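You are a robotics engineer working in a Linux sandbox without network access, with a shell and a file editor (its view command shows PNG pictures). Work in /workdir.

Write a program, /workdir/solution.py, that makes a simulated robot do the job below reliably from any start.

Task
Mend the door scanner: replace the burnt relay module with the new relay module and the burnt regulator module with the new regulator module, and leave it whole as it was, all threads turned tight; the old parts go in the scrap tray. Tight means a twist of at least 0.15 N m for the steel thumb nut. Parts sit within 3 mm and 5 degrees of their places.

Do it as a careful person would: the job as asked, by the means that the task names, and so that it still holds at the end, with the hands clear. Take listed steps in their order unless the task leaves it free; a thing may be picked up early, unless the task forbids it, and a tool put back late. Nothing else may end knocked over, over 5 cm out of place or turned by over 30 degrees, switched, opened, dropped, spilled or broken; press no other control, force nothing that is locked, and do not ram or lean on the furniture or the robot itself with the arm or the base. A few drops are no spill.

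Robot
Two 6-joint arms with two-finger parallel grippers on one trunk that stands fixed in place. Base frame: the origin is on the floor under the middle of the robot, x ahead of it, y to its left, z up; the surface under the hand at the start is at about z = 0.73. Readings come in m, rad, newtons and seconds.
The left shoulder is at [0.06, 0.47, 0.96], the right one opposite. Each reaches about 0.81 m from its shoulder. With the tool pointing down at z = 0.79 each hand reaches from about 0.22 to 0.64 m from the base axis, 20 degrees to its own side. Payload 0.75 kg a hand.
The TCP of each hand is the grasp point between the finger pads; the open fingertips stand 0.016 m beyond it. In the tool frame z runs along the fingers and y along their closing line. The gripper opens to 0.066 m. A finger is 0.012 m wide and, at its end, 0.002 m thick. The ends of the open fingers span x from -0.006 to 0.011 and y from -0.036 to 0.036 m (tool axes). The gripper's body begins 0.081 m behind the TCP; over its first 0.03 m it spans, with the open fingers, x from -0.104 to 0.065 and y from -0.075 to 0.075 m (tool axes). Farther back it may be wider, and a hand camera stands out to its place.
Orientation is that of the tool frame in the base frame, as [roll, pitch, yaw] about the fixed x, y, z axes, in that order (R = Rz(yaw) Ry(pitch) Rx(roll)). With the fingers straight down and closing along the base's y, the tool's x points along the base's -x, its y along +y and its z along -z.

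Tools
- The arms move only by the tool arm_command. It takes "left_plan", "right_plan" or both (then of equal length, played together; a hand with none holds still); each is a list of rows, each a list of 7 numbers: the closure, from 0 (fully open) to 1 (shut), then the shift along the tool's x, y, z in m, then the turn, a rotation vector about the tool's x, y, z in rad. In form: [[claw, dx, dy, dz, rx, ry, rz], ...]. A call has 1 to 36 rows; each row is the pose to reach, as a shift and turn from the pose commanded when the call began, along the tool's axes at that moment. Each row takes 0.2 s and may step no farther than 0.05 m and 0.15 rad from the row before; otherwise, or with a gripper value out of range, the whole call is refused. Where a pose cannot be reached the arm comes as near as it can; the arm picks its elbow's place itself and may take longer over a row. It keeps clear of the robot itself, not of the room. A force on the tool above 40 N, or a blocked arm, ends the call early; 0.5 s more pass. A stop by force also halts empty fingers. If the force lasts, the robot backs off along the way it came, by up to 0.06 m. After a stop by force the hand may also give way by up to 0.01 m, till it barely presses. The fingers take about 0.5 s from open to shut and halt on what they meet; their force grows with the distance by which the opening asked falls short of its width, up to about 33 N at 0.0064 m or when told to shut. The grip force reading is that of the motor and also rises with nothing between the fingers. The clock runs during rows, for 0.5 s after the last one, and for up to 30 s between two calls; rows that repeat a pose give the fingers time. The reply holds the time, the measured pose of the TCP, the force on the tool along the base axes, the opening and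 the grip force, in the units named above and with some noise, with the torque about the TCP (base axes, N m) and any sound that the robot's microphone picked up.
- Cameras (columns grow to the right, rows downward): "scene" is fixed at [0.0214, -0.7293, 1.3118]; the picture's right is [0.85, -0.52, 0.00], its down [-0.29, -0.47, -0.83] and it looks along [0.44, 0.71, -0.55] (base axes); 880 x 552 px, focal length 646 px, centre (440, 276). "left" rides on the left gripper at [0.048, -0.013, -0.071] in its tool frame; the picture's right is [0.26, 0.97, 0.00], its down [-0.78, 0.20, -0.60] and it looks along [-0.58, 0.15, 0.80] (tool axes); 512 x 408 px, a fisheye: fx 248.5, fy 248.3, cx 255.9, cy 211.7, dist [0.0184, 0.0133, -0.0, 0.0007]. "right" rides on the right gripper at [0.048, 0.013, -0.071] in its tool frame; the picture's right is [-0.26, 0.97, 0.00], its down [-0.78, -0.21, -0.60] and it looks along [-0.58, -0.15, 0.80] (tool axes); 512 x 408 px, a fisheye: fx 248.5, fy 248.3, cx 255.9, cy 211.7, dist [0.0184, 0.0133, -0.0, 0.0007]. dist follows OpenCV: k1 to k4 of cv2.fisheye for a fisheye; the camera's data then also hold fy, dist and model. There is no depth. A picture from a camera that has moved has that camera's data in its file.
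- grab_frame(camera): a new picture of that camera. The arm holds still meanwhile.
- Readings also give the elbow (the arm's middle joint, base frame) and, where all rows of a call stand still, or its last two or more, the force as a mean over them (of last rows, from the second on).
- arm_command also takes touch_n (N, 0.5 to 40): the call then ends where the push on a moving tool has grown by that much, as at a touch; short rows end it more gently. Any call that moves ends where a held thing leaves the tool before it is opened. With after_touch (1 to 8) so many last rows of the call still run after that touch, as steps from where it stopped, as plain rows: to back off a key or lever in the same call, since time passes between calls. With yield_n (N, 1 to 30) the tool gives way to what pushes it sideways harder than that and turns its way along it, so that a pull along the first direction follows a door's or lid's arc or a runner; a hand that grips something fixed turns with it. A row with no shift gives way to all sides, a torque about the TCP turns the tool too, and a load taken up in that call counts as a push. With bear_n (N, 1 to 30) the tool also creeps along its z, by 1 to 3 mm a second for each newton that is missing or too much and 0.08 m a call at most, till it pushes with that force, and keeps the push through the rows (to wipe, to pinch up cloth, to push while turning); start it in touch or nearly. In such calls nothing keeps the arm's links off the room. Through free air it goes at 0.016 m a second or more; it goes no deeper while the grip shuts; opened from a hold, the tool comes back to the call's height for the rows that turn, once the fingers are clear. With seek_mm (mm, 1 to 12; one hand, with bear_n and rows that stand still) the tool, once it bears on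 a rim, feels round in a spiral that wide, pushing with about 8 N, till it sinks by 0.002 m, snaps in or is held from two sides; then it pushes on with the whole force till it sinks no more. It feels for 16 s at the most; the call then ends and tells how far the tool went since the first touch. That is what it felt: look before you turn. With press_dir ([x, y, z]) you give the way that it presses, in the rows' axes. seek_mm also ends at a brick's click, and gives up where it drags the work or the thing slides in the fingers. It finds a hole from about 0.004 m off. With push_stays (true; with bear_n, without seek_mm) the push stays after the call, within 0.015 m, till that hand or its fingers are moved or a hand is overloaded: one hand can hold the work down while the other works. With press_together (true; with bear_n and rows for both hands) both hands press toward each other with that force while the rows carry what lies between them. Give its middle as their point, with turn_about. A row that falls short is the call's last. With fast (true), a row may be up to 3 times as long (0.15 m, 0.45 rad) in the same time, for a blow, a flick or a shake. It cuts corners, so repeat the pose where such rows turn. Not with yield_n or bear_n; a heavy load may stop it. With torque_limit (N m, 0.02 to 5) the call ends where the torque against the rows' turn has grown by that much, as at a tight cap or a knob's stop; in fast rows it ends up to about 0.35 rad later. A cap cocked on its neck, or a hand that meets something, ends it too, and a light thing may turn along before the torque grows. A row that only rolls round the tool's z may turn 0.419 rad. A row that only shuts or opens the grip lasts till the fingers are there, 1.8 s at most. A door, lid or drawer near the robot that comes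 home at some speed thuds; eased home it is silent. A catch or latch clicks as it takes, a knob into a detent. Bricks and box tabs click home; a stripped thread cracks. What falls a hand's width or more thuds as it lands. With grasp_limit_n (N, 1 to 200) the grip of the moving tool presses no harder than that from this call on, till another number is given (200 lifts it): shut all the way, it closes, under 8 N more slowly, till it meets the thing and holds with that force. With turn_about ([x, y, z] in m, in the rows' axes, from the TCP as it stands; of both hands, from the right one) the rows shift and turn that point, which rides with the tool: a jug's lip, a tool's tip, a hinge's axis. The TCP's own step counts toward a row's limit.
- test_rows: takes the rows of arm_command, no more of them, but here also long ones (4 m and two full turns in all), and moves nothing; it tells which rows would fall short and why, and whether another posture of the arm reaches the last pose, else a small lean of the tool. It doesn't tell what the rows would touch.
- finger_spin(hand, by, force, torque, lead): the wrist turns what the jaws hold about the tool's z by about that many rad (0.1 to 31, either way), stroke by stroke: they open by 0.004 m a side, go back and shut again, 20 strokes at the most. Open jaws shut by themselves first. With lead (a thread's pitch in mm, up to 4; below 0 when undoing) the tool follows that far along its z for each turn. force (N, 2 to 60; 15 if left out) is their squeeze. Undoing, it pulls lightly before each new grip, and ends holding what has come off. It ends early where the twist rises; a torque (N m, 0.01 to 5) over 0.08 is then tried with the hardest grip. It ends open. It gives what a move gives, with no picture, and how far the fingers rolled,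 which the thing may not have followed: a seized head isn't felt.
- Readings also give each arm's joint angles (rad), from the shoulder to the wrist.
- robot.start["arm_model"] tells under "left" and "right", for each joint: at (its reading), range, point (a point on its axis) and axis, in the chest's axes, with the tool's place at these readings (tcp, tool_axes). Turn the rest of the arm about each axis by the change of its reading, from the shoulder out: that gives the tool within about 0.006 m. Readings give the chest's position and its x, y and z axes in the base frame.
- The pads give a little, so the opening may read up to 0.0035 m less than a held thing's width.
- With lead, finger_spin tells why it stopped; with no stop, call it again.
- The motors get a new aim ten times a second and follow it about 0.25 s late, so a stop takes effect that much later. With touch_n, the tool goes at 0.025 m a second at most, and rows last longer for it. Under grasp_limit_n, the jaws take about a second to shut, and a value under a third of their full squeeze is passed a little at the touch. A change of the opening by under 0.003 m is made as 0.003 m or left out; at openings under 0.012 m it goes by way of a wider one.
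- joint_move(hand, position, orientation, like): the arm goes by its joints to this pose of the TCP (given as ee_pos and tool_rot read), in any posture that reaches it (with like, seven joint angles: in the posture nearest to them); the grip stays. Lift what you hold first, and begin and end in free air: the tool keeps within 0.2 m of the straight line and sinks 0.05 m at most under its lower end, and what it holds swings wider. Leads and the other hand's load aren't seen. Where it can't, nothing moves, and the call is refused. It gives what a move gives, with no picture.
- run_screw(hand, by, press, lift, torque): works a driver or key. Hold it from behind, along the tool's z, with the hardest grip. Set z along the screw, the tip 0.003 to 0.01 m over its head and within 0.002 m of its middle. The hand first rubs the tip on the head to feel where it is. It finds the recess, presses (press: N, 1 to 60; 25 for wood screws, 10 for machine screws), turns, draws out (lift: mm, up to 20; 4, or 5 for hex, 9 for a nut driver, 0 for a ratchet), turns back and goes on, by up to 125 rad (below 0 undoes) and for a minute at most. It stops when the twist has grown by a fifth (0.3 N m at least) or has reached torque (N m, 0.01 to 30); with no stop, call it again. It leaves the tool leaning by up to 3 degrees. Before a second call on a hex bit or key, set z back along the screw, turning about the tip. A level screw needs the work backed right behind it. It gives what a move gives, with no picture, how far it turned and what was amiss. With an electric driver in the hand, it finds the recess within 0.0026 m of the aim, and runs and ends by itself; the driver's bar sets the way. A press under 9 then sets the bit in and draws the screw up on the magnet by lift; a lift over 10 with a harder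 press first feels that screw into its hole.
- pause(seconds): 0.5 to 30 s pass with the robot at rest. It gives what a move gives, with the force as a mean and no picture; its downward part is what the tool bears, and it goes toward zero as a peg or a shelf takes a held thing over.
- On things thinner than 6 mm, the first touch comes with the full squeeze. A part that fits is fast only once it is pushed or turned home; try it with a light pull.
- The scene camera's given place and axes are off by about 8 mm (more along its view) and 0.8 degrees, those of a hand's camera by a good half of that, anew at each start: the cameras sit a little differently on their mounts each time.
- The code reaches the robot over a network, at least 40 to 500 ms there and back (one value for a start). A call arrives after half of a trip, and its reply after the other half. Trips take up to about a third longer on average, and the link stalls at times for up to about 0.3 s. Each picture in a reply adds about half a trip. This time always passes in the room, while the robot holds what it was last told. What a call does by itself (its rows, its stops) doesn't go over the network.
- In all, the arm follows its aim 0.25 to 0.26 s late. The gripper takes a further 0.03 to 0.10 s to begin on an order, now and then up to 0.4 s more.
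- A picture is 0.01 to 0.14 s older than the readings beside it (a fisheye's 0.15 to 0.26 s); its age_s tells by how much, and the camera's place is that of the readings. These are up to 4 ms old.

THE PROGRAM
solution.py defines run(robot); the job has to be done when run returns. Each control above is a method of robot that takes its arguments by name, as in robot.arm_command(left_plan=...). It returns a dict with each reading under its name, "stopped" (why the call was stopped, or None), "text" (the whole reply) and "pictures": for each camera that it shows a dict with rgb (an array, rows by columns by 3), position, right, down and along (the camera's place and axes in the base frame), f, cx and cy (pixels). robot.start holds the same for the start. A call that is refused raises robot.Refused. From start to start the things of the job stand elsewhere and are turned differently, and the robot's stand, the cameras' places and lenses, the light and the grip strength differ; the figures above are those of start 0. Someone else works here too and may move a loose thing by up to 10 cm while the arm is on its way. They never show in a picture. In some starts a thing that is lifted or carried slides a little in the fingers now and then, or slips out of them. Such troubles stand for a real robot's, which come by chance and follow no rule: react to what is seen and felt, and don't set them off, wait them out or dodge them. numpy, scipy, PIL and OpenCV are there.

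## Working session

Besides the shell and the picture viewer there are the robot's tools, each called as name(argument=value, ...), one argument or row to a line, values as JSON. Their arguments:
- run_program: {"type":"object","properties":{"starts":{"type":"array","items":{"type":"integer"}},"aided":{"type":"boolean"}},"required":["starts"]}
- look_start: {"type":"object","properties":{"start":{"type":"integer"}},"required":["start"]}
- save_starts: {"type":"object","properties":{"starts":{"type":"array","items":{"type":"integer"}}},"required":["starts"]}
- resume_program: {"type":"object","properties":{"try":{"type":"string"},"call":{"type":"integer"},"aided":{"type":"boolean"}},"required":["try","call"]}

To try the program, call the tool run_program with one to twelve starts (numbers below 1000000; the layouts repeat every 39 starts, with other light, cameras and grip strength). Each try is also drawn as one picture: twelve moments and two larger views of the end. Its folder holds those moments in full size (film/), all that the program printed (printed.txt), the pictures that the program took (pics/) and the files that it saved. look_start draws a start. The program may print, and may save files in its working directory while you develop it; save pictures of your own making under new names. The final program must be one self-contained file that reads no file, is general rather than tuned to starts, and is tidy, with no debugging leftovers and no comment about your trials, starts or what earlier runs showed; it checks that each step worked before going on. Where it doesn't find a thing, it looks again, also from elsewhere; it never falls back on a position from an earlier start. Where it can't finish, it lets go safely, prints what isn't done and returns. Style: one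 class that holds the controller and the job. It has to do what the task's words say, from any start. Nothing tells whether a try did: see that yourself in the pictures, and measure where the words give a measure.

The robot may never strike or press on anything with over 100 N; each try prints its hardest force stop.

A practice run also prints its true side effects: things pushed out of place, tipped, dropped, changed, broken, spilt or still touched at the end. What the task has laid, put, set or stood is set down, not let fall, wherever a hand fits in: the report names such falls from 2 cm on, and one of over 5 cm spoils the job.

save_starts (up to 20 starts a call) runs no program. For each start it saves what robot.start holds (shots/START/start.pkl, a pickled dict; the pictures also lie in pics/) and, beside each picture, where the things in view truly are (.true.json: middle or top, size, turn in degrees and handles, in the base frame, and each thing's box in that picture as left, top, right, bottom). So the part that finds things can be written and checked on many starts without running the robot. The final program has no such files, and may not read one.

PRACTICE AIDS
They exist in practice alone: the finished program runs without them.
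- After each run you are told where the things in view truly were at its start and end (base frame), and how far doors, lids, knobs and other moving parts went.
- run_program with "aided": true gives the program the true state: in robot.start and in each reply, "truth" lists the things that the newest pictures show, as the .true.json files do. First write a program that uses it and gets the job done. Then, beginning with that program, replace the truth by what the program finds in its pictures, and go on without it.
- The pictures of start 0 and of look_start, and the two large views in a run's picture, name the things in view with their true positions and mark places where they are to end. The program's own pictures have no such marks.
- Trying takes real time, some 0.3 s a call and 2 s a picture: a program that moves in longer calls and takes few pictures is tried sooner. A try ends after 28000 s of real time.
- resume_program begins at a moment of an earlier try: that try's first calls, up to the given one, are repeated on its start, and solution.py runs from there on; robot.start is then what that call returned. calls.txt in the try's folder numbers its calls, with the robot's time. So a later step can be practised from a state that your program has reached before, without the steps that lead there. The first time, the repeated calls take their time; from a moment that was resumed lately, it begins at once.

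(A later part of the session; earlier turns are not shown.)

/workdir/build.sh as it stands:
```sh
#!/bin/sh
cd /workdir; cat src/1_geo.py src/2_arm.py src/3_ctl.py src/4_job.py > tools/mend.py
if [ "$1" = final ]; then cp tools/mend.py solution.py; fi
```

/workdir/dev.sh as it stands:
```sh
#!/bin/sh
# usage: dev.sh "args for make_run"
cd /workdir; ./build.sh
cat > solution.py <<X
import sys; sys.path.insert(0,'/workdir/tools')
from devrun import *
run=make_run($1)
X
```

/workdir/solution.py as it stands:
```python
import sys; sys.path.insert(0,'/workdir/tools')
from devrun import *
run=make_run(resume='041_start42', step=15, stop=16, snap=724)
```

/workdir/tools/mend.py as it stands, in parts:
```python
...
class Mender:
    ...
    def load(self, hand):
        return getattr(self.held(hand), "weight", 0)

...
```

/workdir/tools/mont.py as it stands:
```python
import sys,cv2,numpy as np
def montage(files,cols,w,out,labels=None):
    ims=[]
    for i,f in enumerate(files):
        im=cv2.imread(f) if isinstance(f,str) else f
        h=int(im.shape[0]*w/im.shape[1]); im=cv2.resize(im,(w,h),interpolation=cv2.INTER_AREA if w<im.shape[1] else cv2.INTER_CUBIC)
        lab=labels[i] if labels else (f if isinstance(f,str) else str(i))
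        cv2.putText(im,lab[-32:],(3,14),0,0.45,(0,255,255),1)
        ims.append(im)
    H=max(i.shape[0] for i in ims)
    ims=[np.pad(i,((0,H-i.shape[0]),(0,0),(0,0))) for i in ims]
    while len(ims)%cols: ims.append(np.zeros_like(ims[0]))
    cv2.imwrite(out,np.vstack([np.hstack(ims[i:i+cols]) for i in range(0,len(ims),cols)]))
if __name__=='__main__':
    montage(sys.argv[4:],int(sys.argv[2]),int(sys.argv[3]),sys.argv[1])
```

```bash
cd /workdir && cat tools/devrun.py; cat tools/tr.py; cat tools/stats.py; cat tools/rp.py
```

```text
"""dev wrapper: logs everything, allows resume"""
import numpy as np, pickle, time, traceback, copy, sys
import mend
from mend import *
np.set_printoptions(precision=1,suppress=True,linewidth=200)
class Rec:
    def __init__(s,robot,n0=0):
        s._r=robot; s.start=robot.start; s.Refused=robot.Refused; s.n=n0; s.log={n0:('start',{},s._strip(robot.start))}; s.t=robot.start.get('time_s',0); s.truth=robot.start.get('truth'); s.last=robot.start
    def _strip(s,r):
        d=dict(r); d['pictures']={c:{k:v for k,v in p.items() if k!='rgb'} for c,p in r.get('pictures',{}).items()}; d.pop('text',None); return d
    def __getattr__(s,name):
        f=getattr(s._r,name)
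        if name=='test_rows':
            def t(**k):
                r=f(**k); s.n+=1; s.log[s.n]=(name,k,s._strip(r))
                if 'short' in r['text']: print(f'   #{s.n} TEST',r['text'][:110])
                return r
            return t
        def g(**k):
            r=f(**k); s.n+=1; s.log[s.n]=(name,k,s._strip(r)); s.t=r.get('time_s',s.t)
            if name=='grab_frame' and r.get('truth') is not None: s.truth=r['truth']
            if r.get('heard'): print(f'   #{s.n} HEARD',r['heard'])
            if r.get('stopped'): print(f'   #{s.n} STOPPED',r['stopped'])
            return r
        return g
TRUE={'scanner':'scanner back plate','cover':'scanner cover','new relay':'new relay module','new regulator':'new regulator module','burnt relay':'burnt relay module','burnt regulator':'burnt regulator module','left nut':'steel thumb nut','right nut':'steel thumb nut','scrap tray':'scrap tray','clamp':'clamp','coil board':'coil'}
def P(T): return f"({T[0,3]*1e3:.1f},{T[1,3]*1e3:.1f},{(T[2,3]-BOARD_TOP)*1e3:.1f}|{np.degrees(yaw_of(T)):.1f},t{np.degrees(tilt_of(T)):.0f})"
RES=[]
def _res(*a,f=mend.resemblance):
    r=f(*a); RES.append(r); del RES[:-4]; return r
mend.resemblance=_res
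class Dev(Mender):
    depth=0
    def say(s,*a): print(f"#{s.robot.n} "+'  '*s.depth+' '.join(str(x) for x in a))
    def state(s): return pickle.dumps({k:v for k,v in s.__dict__.items() if k not in('robot','snaps','steps_log','depth','last_share','shares')})
    def look(s,hand):
        s.snaps[s.robot.n+1]=s.state()
        return super().look(hand)
    def tr(s,thing):
        if not s.robot.truth: return ''
        c=apply(s.pose(thing),np.mean(bounds([(thing.solids,np.eye(4))]),0))
        ts=[t for t in s.robot.truth if TRUE[thing.name] in t['name'] and 'centre' in t]
        if not ts: return 'T-'
        t=min(ts,key=lambda t:np.linalg.norm(np.array(t['centre'])-c))
        dy=(np.degrees(yaw_of(s.pose(thing)))-t['yaw']-90+180)%360-180
        return f"err{(c-np.array(t['centre']))*1e3} dyaw {dy:.1f} tilt {t['tilt']}"
    def learn(s,view,item,model,least,guess=None):
        before=s.pose(item); rel=inverse(view.pose)@before
        f=mend.fit; got=[]
        def spy(*a): r=f(*a); got.append(r); return r
        mend.fit=spy
        try: ok=super().learn(view,item,model,least,guess)
        finally: mend.fit=f
        m,sh,_=got[0]; d=difference(m@before,before)
        if s.trials is not None and not hasattr(item,'arm'): s.trials.append(f"{sh or 0:.2f}")
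        elif not(ok and hasattr(item,'arm')): s.say(f"see {view.hand.name[0]} {item.name}: {'ok' if ok else 'NO'} {sh if sh is None else round(sh,2)} d{d[:3]*1e3}{np.degrees(d[3:])} {P(s.pose(item))}", s.tr(item) if not hasattr(item,'arm') else '')
        return ok
    def match(s,view,thing,pose,spread):
        r=super().match(view,thing,pose,spread)
        if not s.quiet: s.say(f"match {thing.name} {r[0]:.2f} {P(r[1])}",s.tr(thing))
        return r
    quiet=False
    def guesses(s,view,thing,*a):
        s.quiet=True; t=time.process_time()
        try: r=super().guesses(view,thing,*a)
        finally: s.quiet=False
        s.say(f"guesses {thing.name} {time.process_time()-t:.1f}s",*[f"{a:.2f}{P(b)}" for a,b in r[:4]]); return r
    def inspect(s,thing,pose):
        s.say('inspect',thing.name,P(pose)); s.depth+=1; s.trials=[]
        try: r=super().inspect(thing,pose)
        finally: s.depth-=1; s.trials=None
        s.say('inspected',thing.name,r,P(s.pose(thing)),getattr(thing.parent,'name',None),s.tr(thing)); return r
    trials=None
    def misfit(s,thing,pose):
        r=super().misfit(thing,pose)
        if s.trials and not s.quiet:
            s.say('trial',*s.trials[-2:],*[f"r{x:.2f}" for x in RES[-2:]],f"misfit {r*1e3:.1f}",P(pose))
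        return r
    def plan(s,thing,goals,hands,grasps):
        t=time.process_time(); r=super().plan(thing,goals,hands,grasps)
        s.say(f"plan {thing.name} {len(goals)} goals {time.process_time()-t:.1f}s",r and f"{r.hand.name} w{r.width*1e3:.0f} o{r.opening*1e3:.0f} grasp{r.grasp[:3,3]*1e3} at{P(s.pose(thing)@r.grasp)} goal{P(r.goal)} hand{P(r.goal@r.grasp)}"); return r
    def settle(s,hand,goal,near=0.0007,point=np.zeros(3)):
        n=s.robot.n; super().settle(hand,goal,near,point); d=difference(goal@frame(point),s.pose(hand)@frame(point))
        s.say(f"settle {hand.name[0]} {s.robot.n-n} calls miss{d[:3]*1e3}{np.degrees(d[3:])}")
    def grip(s,hand,opening,*a,**k):
        super().grip(hand,opening,*a,**k); s.say(f"grip {hand.name[0]} {opening*1e3:.0f} {a} -> {hand.width*1e3:.1f}")
    def attempt(s,step,*a):
        s.steps_log.append((s.robot.n,step.__name__,s.state()))
        s.say(f"===== STEP {len(s.steps_log)-1} {step.__name__} {[getattr(x,'name',x) for x in a]} t={s.robot.t:.0f}")
        return super().attempt(step,*a)
def traced(name):
    def f(s,*a,**k):
        s.say(name,*[round(x,3) if isinstance(x,float) else np.round(x*1e3) if isinstance(x,np.ndarray) and x.ndim==1 else P(x) if isinstance(x,np.ndarray) and x.shape==(4,4) else getattr(x,'name','' if isinstance(x,SimpleNamespace) else x) for x in a],k or '')
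        s.depth+=1
        try: return getattr(Mender,name)(s,*a,**k)
        finally: s.depth-=1
    return f
for n in 'pick set_down slip_on wiggle_in hold_down pull tighten free_hands put_aside look_over release lose'.split():
    if hasattr(Mender,n): setattr(Dev,n,traced(n))
def make_run(resume=None,step=0,stop=None,cls=Dev,snap=None):
    def run(robot):
        t0=time.process_time(); out=sys.stdout; sys.stdout=open('trace.txt','w')
        if resume:
            log=pickle.load(open(f'/workdir/runs/{resume}/steps.pkl','rb')); n0,_,st=log[step]
            if snap: n0,st=snap-1,pickle.load(open(f'/workdir/runs/{resume}/snaps.pkl','rb'))[snap]
            M=cls.__new__(cls); M.__dict__.update(pickle.loads(st)); M.robot=Rec(robot,n0); M.steps_log=log[:step]; M.__dict__.setdefault('random',np.random.default_rng(0))
            for t in M.things.values(): t.__dict__.update(PARTS[t.name])
        else:
            M=cls.__new__(cls); M.steps_log=[]; M.snaps={}; M.__init__(Rec(robot))
        M.snaps={}; M.troubles=[]
        def pr(*a): print(*a); M.troubles.append(f'#{M.robot.n} '+' '.join(map(str,a))[:150])
        mend.print=pr
        allsteps=list(Mender.steps(M)); M.steps=lambda: allsteps[step:stop]
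        st=M.state; M.state=lambda: pickle.dumps({k:v for k,v in M.__dict__.items() if k not in('robot','snaps','steps_log','depth','steps','state','troubles')})
        try: M.mend()
        except Exception: M.troubles.append(traceback.format_exc()[-700:])
        sys.stdout.flush(); sys.stdout=out; print('SUMMARY',*M.troubles,sep='\n'); print('END calls',M.robot.n,'time',M.robot.t,'cpu',time.process_time()-t0)
        pickle.dump(M.robot.log,open('log.pkl','wb')); pickle.dump(M.snaps,open('snaps.pkl','wb')); pickle.dump(M.steps_log,open('steps.pkl','wb'))
    return run

class Dropper(Dev):
    """opens the fingers in mid-travel: DROPS = {thing name: [(which carry, share of the way)]}"""
    DROPS={}
    def take(s,hand,thing,grasp,goal):
        super().take(hand,thing,grasp,goal)
        s.carries=getattr(s,'carries',{}); s.carries[thing.name]=s.carries.get(thing.name,0)+1
        if not hasattr(s,'drops'):
            s.drops=s.choose()
            s.say('DROPS',s.drops)
        s.armed=s.drops.pop((thing.name,s.carries[thing.name]),None)
    def choose(s): return dict(s.DROPS)
    def send(s,hand,commands,**o):
        far=np.linalg.norm((commands[-1]-hand.command)[:2,3])
        if getattr(s,'armed',None) is not None and s.held(hand) and far>0.03:
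            k=int(s.armed*(len(commands)-2)); s.armed=None
            rows=s.rows_for(hand,commands[:k+2]); key=hand.name+'_plan'
            for r in rows[key][k:]: r[0]=max(0,1-(hand.width+0.012)/OPEN)
            s.say('INJECT drop',s.held(hand).name,'at',P(s.pose(s.held(hand))),'row',k,'of',len(commands))
            s.read(s.robot.arm_command(**rows,**o)); hand.command=commands[k+1]; hand.resting=False
            name=s.held(hand).name; s.armed=None
            s.read(s.robot.arm_command(**s.rows_for(hand,[hand.command]*3)))
            if hand.width<EMPTY: raise RuntimeError(f"the {name} was DROPPED")
            s.say('caught again'); commands=commands[k+1:]
        return super().send(hand,commands,**o)
class RandomDropper(Dropper):
    def choose(s):
        rng=np.random.default_rng(int(abs(s.hands[0].skew).sum()*1e9)%2**31)
        c=[(n,k) for n in('cover','coil board','clamp','left nut','right nut') for k in(1,2)]+[(n,1) for n in('burnt relay','burnt regulator','new relay','new regulator')]
        return {c[i]:round(rng.random(),2) for i in rng.permutation(len(c))[:3]}
import sys,re,glob
a,b=int(sys.argv[2]),int(sys.argv[3]); n=0
skip=sys.argv[4:] 
for l in open(glob.glob(f'/workdir/runs/{sys.argv[1]}*')[0]+'/trace.txt'):
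    m=re.match(r'\s*#(\d+)',l)
    if m: n=int(m[1])
    if a<=n<=b and not any(k in l for k in skip): print(re.sub(r'  +',' ',l.rstrip())[:190])
import sys,re,glob,numpy as np,collections
sh=collections.defaultdict(list); tries=collections.defaultdict(list)
for pat in sys.argv[1:]:
  for d in sorted(glob.glob(f'/workdir/runs/{pat}*')):
    step=''; cur=None
    for l in open(d+'/trace.txt'):
        m=re.search(r'STEP \d+ (\w+) \[(.*?)\]',l)
        if m: step=m[1]+' '+m[2].split(',')[0].strip("'"); cur=None
        m=re.search(r'see [lr] ([a-z ]+): (ok|NO) ([\d.]+)',l)
        if m: sh[(step,m[1])].append(float(m[3]))
        m=re.search(r'(slip_on|wiggle_in) (left|right) ([a-z ]+?)( \(| $)',l)
        if m: cur=m[3]; tries[cur].append(0); ind=len(l.split(' ',1)[1])-len(l.split(' ',1)[1].lstrip())
        elif cur and re.match(r'#\d+ '+' '*(ind+2)+'settle',l): tries[cur][-1]+=1
        elif cur and re.match(r'#\d+ '+' '*ind+r'\S',l): cur=None
for k,v in sh.items(): print(k,len(v),np.round(np.percentile(v,[0,10,50]),2))
for k,v in tries.items(): print(k,v)
"""offline replay of a picture of a run"""
import sys,glob,pickle,os,re
sys.path.insert(0,'/workdir/tools')
import numpy as np, cv2
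from devrun import *
import mend
from mont import montage
class Run:
    def __init__(s,name):
        s.dir=(glob.glob(f"/workdir/runs/{name}") or glob.glob(f"/workdir/runs/{name}*"))[0]
        s.log=pickle.load(open(s.dir+'/log.pkl','rb')); s.snaps=pickle.load(open(s.dir+'/snaps.pkl','rb'))
        fs=sorted([f for f in glob.glob(s.dir+'/pics/*.png') if 'scene' not in f],key=lambda f:int(os.path.basename(f).split('_')[0]))
        ns=[n for n in sorted(s.log) if s.log[n][0]=='grab_frame' and s.log[n][1]['camera']!='scene']
        s.files=dict(zip(ns,fs[len(fs)-len(ns):]))
    def rgb(s,n): return cv2.imread(s.files[n])[:,:,::-1].copy()
    def at(s,n,cls=Dev):
        M=cls.__new__(cls); M.__dict__.update(pickle.loads(s.snaps[n])); M.snaps={}
        for t in M.things.values(): t.__dict__.update(PARTS[t.name])
        _,k,r=s.log[n]; M.robot=SimpleNamespace(n=n,truth=r.get('truth'))
        hand=[h for h in M.hands if h.name==k['camera']][0]
        pic=dict(r['pictures'][hand.name],rgb=s.rgb(n))
        return M,M.view_of(hand,pic)
def draw(view,bodies,others=[],S=3,crop=True,im=None,pad=20):
    if im is None: im=cv2.resize(view.rgb[:,:,::-1].astype(np.uint8),None,fx=S,fy=S,interpolation=cv2.INTER_CUBIC)
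    e=edges_seen(view,bodies,others,0.012)
    if len(e.points)==0: return im
    px=pixels_of(view,e.points); off,cl=measure(view,e,px,2)
    for p,o,c in zip(px,off,cl):
        cv2.circle(im,tuple(np.round(((p+0.5)*S-0.5)*16).astype(int)),16,(0,255,0) if (c>0.4 and abs(o)<1) else (0,0,255),-1,cv2.LINE_AA,4)
    if crop:
        a=np.maximum(px.min(0)-pad,0)*S; b=(px.max(0)+pad)*S
        im=im[int(a[1]):int(b[1]),int(a[0]):int(b[0])]
    return im
def fitbox(im,w,h):
    s=min(w/im.shape[1],h/im.shape[0]); im=cv2.resize(im,None,fx=s,fy=s,interpolation=cv2.INTER_AREA if s<1 else cv2.INTER_CUBIC)
    o=np.zeros((h,w,3),np.uint8); o[:im.shape[0],:im.shape[1]]=im[:h,:w]; return o
def sheet(ims,cols,w,h,labels=None,out='/workdir/view/m1.png'): montage([fitbox(i,w,h) for i in ims],cols,w,out,labels)
if __name__=='__main__':
    # rp.py run cols n n n:thing ...
    R=Run(sys.argv[1]); cols=int(sys.argv[2]); ims=[]
    for a in sys.argv[3:]:
        n,*t=a.split(':'); n=int(n); n=min(R.files,key=lambda m:abs(m-n))
        if t:
            M,v=R.at(n); th=[x for k,x in M.things.items() if t[0] in k][0]
            if len(t)>1: M.loosen(th,0.001*FLAT); M.see(v,th)
            ims.append(draw(v,M.bodies(th),M.others(th)))
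        else: ims.append(R.rgb(n)[:,:,::-1])
    w=min(768,1536//cols); sheet(ims,cols,w,int(w*0.8),sys.argv[3:])
```

```bash
cd /workdir && ./dev.sh "cls=RandomDropper" && ./py -c "import mend; print('ok')"
```

```text
ok
```

run_program(
  starts=[55,56,57,58],
  aided=true,
)

```text
start 55: the program ran to its end; ended at 2262 s after 1277 calls; force stops 0; side effects: none; picture: runs/044_start55/film.png
truly, at the start (base frame, m): scanner cover middle [0.468, 0.035, 0.774], turned -90.0 degrees; new relay module middle [0.306, 0.194, 0.751], turned 166.0 degrees; new regulator module middle [0.381, 0.35, 0.753], turned -139.0 degrees; steel thumb nut middle [0.468, 0.101, 0.808], turned -90.0 degrees; steel thumb nut middle [0.468, -0.031, 0.808], turned -90.0 degrees; door scrap top [0.379, -0.265, 0.745], turned -90.0 degrees; scanner back plate middle [0.468, 0.035, 0.776], turned -90.0 degrees; grey project board middle [0.456, 0.035, 0.735], turned -90.0 degrees; scrap tray middle [0.379, -0.265, 0.755], turned -90.0 degrees; leaflet middle [0.726, 0.035, 0.863], turned -90.0 degrees
truly, at the end (base frame, m): scanner cover middle [0.473, 0.04, 0.774], turned -90.0 degrees; steel thumb nut middle [0.472, 0.105, 0.808], turned -102.0 degrees; steel thumb nut middle [0.472, -0.027, 0.808], turned -37.0 degrees; burnt relay module middle [0.379, -0.23, 0.757], turned -90.0 degrees; burnt regulator module middle [0.379, -0.298, 0.757], turned -90.0 degrees; door scrap top [0.379, -0.265, 0.745], turned -90.0 degrees; scrap tray middle [0.379, -0.265, 0.755], turned -90.0 degrees; scanner back plate middle [0.472, 0.039, 0.776], turned -90.0 degrees; grey project board middle [0.456, 0.035, 0.735], turned -90.0 degrees
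SUMMARY
#591 Trouble: the new regulator was DROPPED
#800 Trouble: the coil board was DROPPED
#894 Trouble: the cover was DROPPED
#1277 The scanner is mended.
END calls 1277 time 2261.7 cpu 326.941965733

start 56: the program ran to its end; ended at 1908 s after 1064 calls; force stops 1, the hardest at 40 N; side effects: none; picture: runs/044_start56/film.png
truly, at the start (base frame, m): scanner cover middle [0.468, 0.035, 0.774], turned -90.0 degrees; new relay module middle [0.463, 0.173, 0.753], turned -71.0 degrees; new regulator module middle [0.31, 0.309, 0.753], turned 107.0 degrees; steel thumb nut middle [0.468, 0.101, 0.808], turned -90.0 degrees; steel thumb nut middle [0.468, -0.031, 0.808], turned -90.0 degrees; door scrap top [0.379, -0.265, 0.745], turned -90.0 degrees; scrap tray middle [0.379, -0.265, 0.755], turned -90.0 degrees; scanner back plate middle [0.468, 0.035, 0.776], turned -90.0 degrees; grey project board middle [0.456, 0.035, 0.735], turned -90.0 degrees; leaflet middle [0.73, 0.06, 0.863], turned -90.0 degrees
truly, at the end (base frame, m): scanner cover middle [0.466, 0.037, 0.774], turned -90.0 degrees; steel thumb nut middle [0.467, 0.103, 0.808], turned 67.0 degrees; steel thumb nut middle [0.465, -0.029, 0.808], turned -32.0 degrees; burnt relay module middle [0.379, -0.232, 0.757], turned -90.0 degrees; burnt regulator module middle [0.379, -0.296, 0.757], turned -90.0 degrees; door scrap top [0.379, -0.265, 0.745], turned -90.0 degrees; scrap tray middle [0.379, -0.265, 0.755], turned -90.0 degrees; scanner back plate middle [0.466, 0.037, 0.776], turned -91.0 degrees; grey project board middle [0.456, 0.035, 0.735], turned -90.0 degrees
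SUMMARY
#85 Trouble: the left hand was stopped: stopped in row 13 (left hand): the force on the tool passed its limit at 40 N (the readings are from after the sto
#217 Trouble: the left nut was DROPPED
#394 Trouble: the right nut was DROPPED
#567 Trouble: the new relay was DROPPED
#1064 The scanner is mended.
END calls 1064 time 1908.1 cpu 448.88767213799997

start 57: the program ran to its end; ended at 2052 s after 1119 calls; force stops 0; side effects: none; picture: runs/044_start57/film.png
truly, at the start (base frame, m): scanner cover middle [0.468, 0.035, 0.774], turned -90.0 degrees; new relay module middle [0.278, 0.16, 0.743], turned 76.0 degrees; new regulator module middle [0.425, 0.275, 0.753], turned 81.0 degrees; steel thumb nut middle [0.469, 0.101, 0.808], turned -90.0 degrees; steel thumb nut middle [0.469, -0.031, 0.808], turned -90.0 degrees; door scrap top [0.379, -0.265, 0.745], turned -90.0 degrees; scrap tray middle [0.379, -0.265, 0.755], turned -90.0 degrees; scanner back plate middle [0.468, 0.035, 0.776], turned -90.0 degrees; grey project board middle [0.456, 0.035, 0.735], turned -90.0 degrees; leaflet middle [0.726, 0.035, 0.863], turned -90.0 degrees
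truly, at the end (base frame, m): scanner cover middle [0.468, 0.034, 0.774], turned -91.0 degrees; steel thumb nut middle [0.468, 0.101, 0.808], turned -105.0 degrees; steel thumb nut middle [0.467, -0.031, 0.808], turned -75.0 degrees; burnt relay module middle [0.378, -0.232, 0.757], turned 180.0 degrees; burnt regulator module middle [0.381, -0.298, 0.757], turned -90.0 degrees; door scrap top [0.379, -0.265, 0.745], turned -90.0 degrees; scrap tray middle [0.379, -0.265, 0.755], turned -90.0 degrees; scanner back plate middle [0.467, 0.035, 0.776], turned -90.0 degrees; grey project board middle [0.456, 0.035, 0.735], turned -90.0 degrees
SUMMARY
#322 Trouble: the right nut was DROPPED
#457 Trouble: the burnt relay was DROPPED
#510 Trouble: the burnt relay isn't where it was
#687 Trouble: the clamp was DROPPED
#720 Trouble: the fingers missed the clamp
#1119 The scanner is mended.
END calls 1119 time 2052.2 cpu 383.532987259

start 58: the program ran to its end; ended at 2090 s after 1262 calls; force stops 0; side effects: none; picture: runs/044_start58/film.png
truly, at the start (base frame, m): scanner cover middle [0.468, 0.035, 0.774], turned -90.0 degrees; new relay module middle [0.33, 0.134, 0.753], turned 102.0 degrees; new regulator module middle [0.408, 0.291, 0.753], turned -22.0 degrees; steel thumb nut middle [0.468, 0.101, 0.808], turned -90.0 degrees; steel thumb nut middle [0.468, -0.031, 0.808], turned -90.0 degrees; door scrap top [0.379, -0.265, 0.745], turned -90.0 degrees; scrap tray middle [0.379, -0.265, 0.755], turned -90.0 degrees; scanner back plate middle [0.468, 0.035, 0.776], turned -90.0 degrees; grey project board middle [0.456, 0.035, 0.735], turned -90.0 degrees; leaflet middle [0.73, 0.007, 0.863], turned -91.0 degrees
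truly, at the end (base frame, m): scanner cover middle [0.469, 0.034, 0.774], turned -90.0 degrees; steel thumb nut middle [0.469, 0.1, 0.808], turned -105.0 degrees; steel thumb nut middle [0.469, -0.032, 0.808], turned -5.0 degrees; burnt relay module middle [0.378, -0.232, 0.757], turned -90.0 degrees; burnt regulator module middle [0.379, -0.294, 0.757], turned -90.0 degrees; door scrap top [0.379, -0.265, 0.745], turned -90.0 degrees; scrap tray middle [0.379, -0.265, 0.755], turned -90.0 degrees; scanner back plate middle [0.469, 0.034, 0.776], turned -90.0 degrees; grey project board middle [0.456, 0.035, 0.735], turned -90.0 degrees
SUMMARY
#582 Trouble: the clamp was DROPPED
#742 Trouble: the cover was DROPPED
#1110 Trouble: the right nut was DROPPED
#1262 The scanner is mended.
END calls 1262 time 2089.9 cpu 329.022065077
```

```bash
cd /workdir && ./py tools/tr.py 044_start56 55 125; grep -n "guesses" runs/044_start56/trace.txt | wc -l
```

```text
#55 guesses new regulator 8.7s 0.71(310.5,306.2,0.5|-151.6,t1) 0.45(310.5,306.5,0.1|28.8,t1) 0.39(314.1,294.9,18.4|86.1,t178) 0.37(315.5,295.4,21.4|99.4,t179)
#55 inspect new regulator (310.5,306.2,0.5|-151.6,t1)
#55 look_over left [310. 306. 753.] 0.072 -1.66
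#58 look_over left [310. 306. 753.] 0.072 0.74
#60 guesses new regulator 6.5s 0.73(311.3,308.9,1.5|-163.1,t0) 0.58(313.0,302.9,6.2|-164.7,t22) 0.48(311.5,309.5,0.9|16.3,t8) 0.47(315.7,308.7,3.3|14.6,t31)
#60 trial 0.77 0.90 r0.68 r0.69 misfit 1.5 (311.3,308.9,1.5|-163.2,t0)
#60 trial 0.53 0.37 r0.66 r0.61 misfit 2.2 (312.4,304.9,3.2|-164.7,t17)
#60 trial 0.51 0.67 r0.43 r0.42 misfit 0.2 (311.6,308.8,2.3|16.4,t8)
#60 trial 0.46 0.45 r0.54 r0.48 misfit 1.6 (315.4,308.8,3.5|16.5,t28)
#60 guesses new regulator 6.6s 0.80(311.5,309.1,1.6|-163.3,t0) 0.65(312.1,306.4,-2.0|-163.3,t15) 0.56(311.2,309.2,1.7|16.8,t2) 0.54(312.1,305.6,-0.1|16.4,t26)
#60 trial 0.91 0.80 r0.68 r0.69 misfit 1.5 (311.4,309.0,1.5|-163.2,t0)
#60 trial 0.73 0.46 r0.62 r0.58 misfit 6.9 (311.9,306.3,-2.2|-163.3,t15)
#60 trial 0.72 0.50 r0.42 r0.39 misfit 1.2 (311.1,309.1,1.6|16.9,t2)
#60 trial 0.67 0.31 r0.40 r0.32 misfit 8.3 (311.5,305.7,-0.1|15.4,t26)
#60 inspected new regulator True (311.4,309.0,1.5|-163.2,t0) None err[1.3 0. 1.5] dyaw -0.2 tilt 0
#63 plan scanner 1 goals 0.5s left w58 o66 grasp[-0. -1.2 38.1] at(469.0,32.8,38.1|-90.3,t166) goal(375.0,0.0,0.0|0.0,t0) hand(375.0,-1.2,38.1|-90.0,t166)
#63 pick scanner
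#66 see l scanner: ok 0.95 d[-0.5 0.2 0.1][-0.1 0. -0.1] (468.6,34.3,0.0|-0.5,t0) err[ 0.6 -0.7 0.5] dyaw -0.5 tilt 0
#68 see l scanner: ok 0.89 d[ 0. -0.1 0.3][-0.1 -0. 0.1] (468.5,34.3,0.0|-0.4,t0) err[ 0.5 -0.7 0.5] dyaw -0.4 tilt 0
#75 settle l 7 calls miss[ 0.6 -0.1 1.3][ 0.1 -0.2 0.1]
#82 settle l 7 calls miss[-0.1 -0.1 -0.3][0.1 0.1 0.2]
#83 grip l 0 () -> 57.2
#83 DROPS {('right nut', 1): 0.23, ('left nut', 1): 0.36, ('new relay', 1): 0.28}
#83 set_down left scanner (375.0,0.0,0.0|0.0,t0)
 #85 STOPPED stopped in row 13 (left hand): the force on the tool passed its limit at 40 N (the readings are from after the stop); the commanded pose is now the measured one
Trouble: the left hand was stopped: stopped in row 13 (left hand): the force on the tool passed its limit at 40 N (the readings are from after the stop); the commanded pose is now the measur
#85 free_hands
#85 set_down left scanner (468.5,34.3,0.0|-0.4,t0)
#88 see l scanner: ok 0.9 d[ 0.3 -2.7 -0.4][-3.3 -0.4 0.4] (467.6,32.3,39.1|0.0,t4) err[-0.5 -0.5 0.5] dyaw 0.0 tilt 3
#91 settle l 3 calls miss[-1.1 -0.4 -1.6][ 0.9 -0.4 0. ]
#92 release left scanner None (468.8,32.0,0.0|-0.6,t0)
#94 grip l 75 () -> 66.1
#96 see l scanner: ok 0.94 d[-1.2 1.8 -0.2][-0. 0. -0.1] (468.6,32.3,0.0|-0.7,t0) err[ 0.6 -1.7 0.5] dyaw -0.7 tilt 0
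#97 grip l 66 () -> 66.1
#105 plan scanner 1 goals 0.0s left w58 o66 grasp[-0. -1.2 38.1] at(468.6,31.1,38.1|-90.7,t166) goal(375.0,0.0,0.0|0.0,t0) hand(375.0,-1.2,38.1|-90.0,t166)
#105 pick scanner
#108 see l scanner: ok 0.93 d[ 0.1 -0.2 0.1][-0. 0. -0.] (468.7,32.2,0.0|-0.7,t0) err[ 0.7 -1.8 0.5] dyaw -0.7 tilt 0
#110 see l scanner: ok 0.92 d[-0.1 -0.2 0. ][-0.1 -0. 0. ] (468.6,32.1,0.0|-0.7,t0) err[ 0.6 -1.9 0.5] dyaw -0.7 tilt 0
#111 settle l 1 calls miss[ 0.3 -0.1 1.4][ 0.1 -0.2 -0.1]
#112 settle l 1 calls miss[-0. 0.3 0.9][ 0.1 -0.1 0.1]
#113 grip l 0 () -> 57.2
#113 set_down left scanner (375.0,0.0,0.0|0.0,t0)
#116 see l scanner: ok 0.9 d[ 0.4 -1.7 0.9][-2.6 -0.6 0.3] (392.5,15.6,0.8|1.8,t0) err[ 0.7 -2.3 0.3] dyaw -0.2 tilt 0
#117 settle l 1 calls miss[0.8 0.2 0.3][-0.1 -0.1 0.1]
#118 release left scanner None (374.1,-0.1,0.0|-0.1,t0)
#120 grip l 75 () -> 66.1
#122 see l scanner: ok 0.97 d[ 0.1 -0.1 0.5][-0.1 -0. -0.1] (374.2,-0.1,0.0|-0.1,t0) err[ 0.2 -2.1 0.5] dyaw -0.1 tilt 0
#122 ===== STEP 2 calibrate ['left'] t=287
43
```

```bash
cd /workdir && cat tools/jl.py; ./py - <<'EOF'
import pickle,numpy as np
L=pickle.load(open('runs/044_start56/log.pkl','rb'))
for n in list(range(80,90))+list(range(112,118)):
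    name,k,r=L[n]
    if name=='arm_command': print(n,len(k.get('left_plan',[])),np.round(k['left_plan'][-1],3),r['left_ee_pos'],r['left_wrist_force'],r['left_wrist_torque'],r['stopped'] and r['stopped'][:30])
    else: print(n,name)
print(np.round(np.array(L[84][1]['left_plan']),4))
print(np.round(np.array(L[85][1]['left_plan']),4))
EOF
```

```text
import sys,pickle,glob,numpy as np
np.set_printoptions(precision=3,suppress=True,linewidth=220)
L=pickle.load(open(glob.glob(f'/workdir/runs/{sys.argv[1]}*')[0]+'/log.pkl','rb'))
for n in range(int(sys.argv[2]),int(sys.argv[3])+1):
    name,k,r=L[n]
    if name!='arm_command': print(n,name,k); continue
    h='left' if 'left_plan' in k else 'right'; p=k[h+'_plan']
    print(n,h[0],len(p),np.array(p[-1]),{a:b for a,b in k.items() if 'plan' not in a and a!='fast'},'ee',np.array(r[h+'_ee_pos']),'q',np.array(r[h+'_joint angles'])[[0,1,3,4,5,6]],'F',r[h+'_wrist_force'],'Tz',r[h+'_wrist_torque'][2],'w',r[h+'_width'],(r['stopped'] or '')[:30])
80 2 [ 0.     0.003 -0.001  0.002  0.007  0.007 -0.004] [0.4684, 0.0317, 0.7988] [-1.2, 1.4, 1.0] [0.01, -0.13, -0.02] None
81 2 [ 0.     0.001 -0.001  0.001  0.004  0.004 -0.001] [0.4667, 0.0334, 0.7963] [-4.4, 3.8, 0.2] [-0.05, -0.16, -0.01] None
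82 2 [ 0.    -0.003  0.001 -0.001 -0.007 -0.008  0.004] [0.4676, 0.0329, 0.7967] [-7.1, 6.1, 0.7] [-0.1, -0.11, 0.02] None
83 2 [ 1. -0.  0. -0.  0.  0.  0.] [0.4675, 0.0328, 0.7967] [-2.5, 2.4, 5.3] [0.22, 0.31, -0.07] None
84 6 [ 1.    -0.02   0.004 -0.059 -0.026 -0.029  0.009] [0.4618, 0.0387, 0.8029] [10.0, -8.9, -16.5] [-0.16, -0.11, 0.02] None
85 13 [ 1.    -0.037 -0.094  0.011  0.003 -0.004 -0.013] [0.3946, 0.0155, 0.7973] [0.3, -0.7, -2.2] [-0.25, -0.02, -0.02] stopped in row 13 (left hand):
86 6 [ 1.    -0.017  0.003 -0.057 -0.025 -0.038  0.003] [0.389, 0.0222, 0.802] [8.2, -11.1, -18.2] [-0.18, -0.09, 0.03] None
87 11 [ 1.     0.021  0.072  0.009  0.009 -0.033  0.042] [0.4667, 0.0336, 0.8358] [-8.6, 8.2, -7.0] [-0.06, -0.17, 0.06] None
88 grab_frame
89 5 [ 1.     0.008 -0.001  0.034  0.008  0.062  0.006] [0.468, 0.0323, 0.8016] [-9.2, 8.7, -6.4] [-0.16, -0.07, 0.04] None
112 2 [ 0.     0.     0.001  0.002 -0.003  0.001  0.01 ] [0.4667, 0.0317, 0.7954] [-6.2, 5.8, 2.1] [0.1, 0.14, -0.04] None
113 2 [ 1. -0.  0. -0.  0.  0.  0.] [0.4669, 0.0316, 0.7954] [-4.9, 5.7, 2.7] [-0.01, 0.34, -0.05] None
114 6 [ 1.    -0.018  0.005 -0.058 -0.024 -0.025  0.002] [0.4608, 0.0371, 0.8014] [9.1, -8.5, -16.4] [-0.18, -0.07, 0.04] None
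115 13 [ 1.    -0.036 -0.094  0.01   0.    -0.008 -0.016] [0.3911, 0.0138, 0.7959] [26.4, -25.2, -13.6] [0.33, -0.47, 0.0] None
116 grab_frame
117 4 [ 1.     0.016 -0.003  0.046  0.028  0.068 -0.001] [0.3724, -0.0022, 0.7968] [-4.5, 6.3, -6.2] [-0.13, -0.05, -0.02] None
[[ 1.     -0.0137  0.0049 -0.0322 -0.0262 -0.0291  0.0082]
 [ 1.     -0.0158  0.0046 -0.0412 -0.026  -0.0293  0.0085]
 [ 1.     -0.0179  0.0043 -0.0502 -0.0259 -0.0294  0.0089]
 [ 1.     -0.0194  0.0041 -0.0565 -0.0259 -0.0294  0.0091]
 [ 1.     -0.02    0.004  -0.0592 -0.0259 -0.0294  0.0091]
 [ 1.     -0.02    0.004  -0.0592 -0.0259 -0.0294  0.0091]]
[[ 1.00e+00  8.40e-03 -1.44e-02  2.81e-02  3.35e-02  3.09e-02 -8.00e-03]
 [ 1.00e+00  3.90e-03 -2.24e-02  2.64e-02  2.99e-02  2.83e-02 -8.70e-03]
 [ 1.00e+00 -7.00e-04 -3.04e-02  2.47e-02  2.64e-02  2.54e-02 -9.30e-03]
 [ 1.00e+00 -5.20e-03 -3.83e-02  2.30e-02  2.31e-02  2.24e-02 -9.90e-03]
 [ 1.00e+00 -9.80e-03 -4.63e-02  2.13e-02  1.98e-02  1.92e-02 -1.05e-02]
 [ 1.00e+00 -1.43e-02 -5.42e-02  1.95e-02  1.67e-02  1.58e-02 -1.09e-02]
 [ 1.00e+00 -1.89e-02 -6.22e-02  1.78e-02  1.37e-02  1.22e-02 -1.14e-02]
 [ 1.00e+00 -2.34e-02 -7.02e-02  1.60e-02  1.08e-02  8.50e-03 -1.18e-02]
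 [ 1.00e+00 -2.79e-02 -7.81e-02  1.43e-02  8.00e-03  4.60e-03 -1.21e-02]
 [ 1.00e+00 -3.25e-02 -8.61e-02  1.25e-02  5.40e-03  5.00e-04 -1.24e-02]
 [ 1.00e+00 -3.56e-02 -9.17e-02  1.12e-02  3.60e-03 -2.40e-03 -1.26e-02]
 [ 1.00e+00 -3.70e-02 -9.41e-02  1.07e-02  2.90e-03 -3.70e-03 -1.27e-02]
 [ 1.00e+00 -3.70e-02 -9.41e-02  1.07e-02  2.90e-03 -3.70e-03 -1.27e-02]]
```

```bash
cd /workdir && ./py tools/jl.py 044_start56 82 92; ./py tools/jl.py 044_start56 112 118; for s in 55 57 58; do n=$(grep -m1 "set_down left scanner\|set_down right scanner" runs/044_start$s/trace.txt | cut -d' ' -f1 | tr -d '#'); echo $s; ./py tools/jl.py 044_start$s $n $((n+5)); done
```

```text
82 l 2 [ 0.    -0.003  0.001 -0.001 -0.007 -0.008  0.004] {} ee [0.468 0.033 0.797] q [ 0.759  0.949  0.946  0.209  1.082 -0.913] F [-7.1, 6.1, 0.7] Tz 0.02 w 0.0661 
83 l 2 [ 1. -0.  0. -0.  0.  0.  0.] {'grasp_limit_n': 200} ee [0.468 0.033 0.797] q [ 0.759  0.951  0.946  0.209  1.082 -0.913] F [-2.5, 2.4, 5.3] Tz -0.07 w 0.0572 
84 l 6 [ 1.    -0.02   0.004 -0.059 -0.026 -0.029  0.009] {} ee [0.462 0.039 0.803] q [ 0.757  0.948  0.923  0.204  1.157 -0.901] F [10.0, -8.9, -16.5] Tz 0.02 w 0.0572 
85 l 13 [ 1.    -0.037 -0.094  0.011  0.003 -0.004 -0.013] {} ee [0.395 0.015 0.797] q [ 0.888  0.829  1.173  0.162  0.993 -0.733] F [0.3, -0.7, -2.2] Tz -0.02 w 0.0572 stopped in row 13 (left hand):
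86 l 6 [ 1.    -0.017  0.003 -0.057 -0.025 -0.038  0.003] {} ee [0.389 0.022 0.802] q [ 0.887  0.827  1.155  0.159  1.068 -0.726] F [8.2, -11.1, -18.2] Tz 0.03 w 0.0572 
87 l 11 [ 1.     0.021  0.072  0.009  0.009 -0.033  0.042] {} ee [0.467 0.034 0.836] q [ 0.757  0.888  0.932  0.208  1.155 -0.895] F [-8.6, 8.2, -7.0] Tz 0.06 w 0.0572 
88 grab_frame {'camera': 'left'}
89 l 5 [ 1.     0.008 -0.001  0.034  0.008  0.062  0.006] {} ee [0.468 0.032 0.802] q [ 0.768  0.981  0.86   0.171  1.173 -0.88 ] F [-9.2, 8.7, -6.4] Tz 0.04 w 0.0572 
90 l 2 [ 1.     0.     0.     0.001  0.001 -0.011  0.001] {} ee [0.467 0.031 0.802] q [ 0.768  0.981  0.86   0.178  1.173 -0.883] F [-4.8, 4.9, -5.7] Tz 0.01 w 0.0572 
91 l 2 [ 1.     0.002  0.002 -0.     0.001 -0.003 -0.005] {} ee [0.469 0.033 0.8  ] q [ 0.764  0.984  0.86   0.178  1.173 -0.888] F [-8.5, 6.8, -5.5] Tz 0.04 w 0.0572 
92 l 4 [ 1.     0.    -0.001  0.002  0.009 -0.     0.   ] {} ee [0.468 0.031 0.8  ] q [ 0.764  0.984  0.86   0.187  1.169 -0.892] F [-0.9, 0.1, -4.8] Tz -0.05 w 0.0572 
112 l 2 [ 0.     0.     0.001  0.002 -0.003  0.001  0.01 ] {} ee [0.467 0.032 0.795] q [ 0.761  0.955  0.942  0.211  1.084 -0.916] F [-6.2, 5.8, 2.1] Tz -0.04 w 0.0661 
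113 l 2 [ 1. -0.  0. -0.  0.  0.  0.] {'grasp_limit_n': 200} ee [0.467 0.032 0.795] q [ 0.761  0.955  0.942  0.211  1.082 -0.916] F [-4.9, 5.7, 2.7] Tz -0.05 w 0.0572 
114 l 6 [ 1.    -0.018  0.005 -0.058 -0.024 -0.025  0.002] {} ee [0.461 0.037 0.801] q [ 0.761  0.953  0.918  0.204  1.159 -0.901] F [9.1, -8.5, -16.4] Tz 0.04 w 0.0572 
115 l 13 [ 1.    -0.036 -0.094  0.01   0.    -0.008 -0.016] {} ee [0.391 0.014 0.796] q [ 0.894  0.826  1.187  0.168  0.977 -0.738] F [26.4, -25.2, -13.6] Tz 0.0 w 0.0572 
116 grab_frame {'camera': 'left'}
117 l 4 [ 1.     0.016 -0.003  0.046  0.028  0.068 -0.001] {} ee [ 0.372 -0.002  0.797] q [ 0.941  0.834  1.168  0.157  0.991 -0.721] F [-4.5, 6.3, -6.2] Tz -0.02 w 0.0572 
118 l 4 [ 1.     0.001 -0.001  0.003  0.004  0.     0.001] {} ee [ 0.372 -0.002  0.796] q [ 0.941  0.836  1.166  0.157  0.991 -0.719] F [-3.4, 5.8, -1.9] Tz 0.0 w 0.0572 
55
82 l 2 [ 1. -0.  0. -0.  0.  0.  0.] {'grasp_limit_n': 200} ee [0.467 0.031 0.792] q [ 0.784  0.958  0.942  0.136  1.072 -0.935] F [-0.8, 0.4, -0.7] Tz 0.03 w 0.057 
83 l 5 [ 1.    -0.012  0.006 -0.037 -0.021 -0.018 -0.   ] {} ee [0.465 0.034 0.797] q [ 0.782  0.956  0.92   0.131  1.124 -0.923] F [6.2, -5.6, -14.6] Tz 0.03 w 0.057 
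84 l 12 [ 1.    -0.04  -0.09   0.006  0.002 -0.01  -0.014] {} ee [0.391 0.01  0.793] q [ 0.918  0.833  1.183  0.099  0.96  -0.756] F [21.2, -21.5, -13.3] Tz 0.04 w 0.057 
85 grab_frame {'camera': 'left'}
86 l 4 [ 1.     0.008 -0.002  0.033  0.014  0.043  0.005] {} ee [ 0.378 -0.003  0.796] q [ 0.953  0.829  1.178  0.087  0.953 -0.742] F [-6.5, 8.5, -5.8] Tz 0.01 w 0.057 
87 l 2 [ 1.     0.005 -0.003  0.003  0.01   0.009 -0.002] {} ee [ 0.377 -0.002  0.793] q [ 0.953  0.831  1.187  0.087  0.946 -0.744] F [-0.6, 1.0, -5.1] Tz 0.0 w 0.057 
57
130 l 2 [ 1.  0. -0. -0.  0.  0.  0.] {'grasp_limit_n': 200} ee [0.469 0.031 0.799] q [ 0.749  0.927  0.991  0.255  1.028 -0.915] F [2.7, -2.3, 1.0] Tz 0.06 w 0.0572 
131 l 5 [ 1.    -0.021  0.006 -0.044 -0.032 -0.037  0.01 ] {} ee [0.466 0.035 0.803] q [ 0.749  0.923  0.979  0.246  1.073 -0.894] F [5.2, -4.3, -14.6] Tz 0.05 w 0.0572 
132 l 12 [ 1.    -0.026 -0.098  0.014  0.019  0.011 -0.004] {} ee [0.382 0.006 0.799] q [ 0.901  0.796  1.241  0.225  0.915 -0.754] F [16.9, -18.3, -13.0] Tz -0.05 w 0.0572 
133 grab_frame {'camera': 'left'}
134 l 3 [ 1.     0.008  0.001  0.031  0.013  0.041 -0.005] {} ee [ 0.377 -0.004  0.801] q [ 0.923  0.806  1.215  0.206  0.918 -0.731] F [-6.9, 8.8, -6.4] Tz 0.04 w 0.0572 
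135 l 4 [ 1.     0.004  0.001  0.004  0.     0.007 -0.005] {} ee [ 0.378 -0.005  0.8  ] q [ 0.923  0.81   1.215  0.206  0.911 -0.731] F [-2.4, 2.9, -5.1] Tz 0.04 w 0.0572 
58
81 l 2 [ 1. -0. -0. -0.  0.  0.  0.] {'grasp_limit_n': 200} ee [0.468 0.032 0.795] q [ 0.764  0.948  0.956  0.195  1.063 -0.86 ] F [8.1, -8.3, -0.7] Tz -0.11 w 0.0571 
82 l 5 [ 1.    -0.017  0.006 -0.038 -0.021 -0.029 -0.001] {} ee [0.467 0.032 0.805] q [ 0.764  0.944  0.925  0.192  1.117 -0.846] F [7.6, -7.1, -13.7] Tz 0.05 w 0.0571 
83 l 13 [ 1.    -0.029 -0.101  0.01   0.016  0.002  0.013] {} ee [0.39  0.011 0.795] q [ 0.901  0.817  1.208  0.162  0.944 -0.712] F [21.7, -19.8, -13.8] Tz -0.1 w 0.0571 
84 grab_frame {'camera': 'left'}
85 l 4 [ 1.     0.009 -0.001  0.034  0.017  0.046  0.001] {} ee [ 0.374 -0.004  0.796] q [ 0.942  0.824  1.189  0.157  0.949 -0.695] F [-6.3, 8.5, -6.0] Tz 0.02 w 0.0571 
86 l 4 [ 1.     0.004  0.001  0.004  0.001  0.003 -0.005] {} ee [ 0.375 -0.005  0.796] q [ 0.942  0.826  1.189  0.157  0.942 -0.696] F [-1.2, 0.5, -4.6] Tz -0.02 w 0.0571 
```

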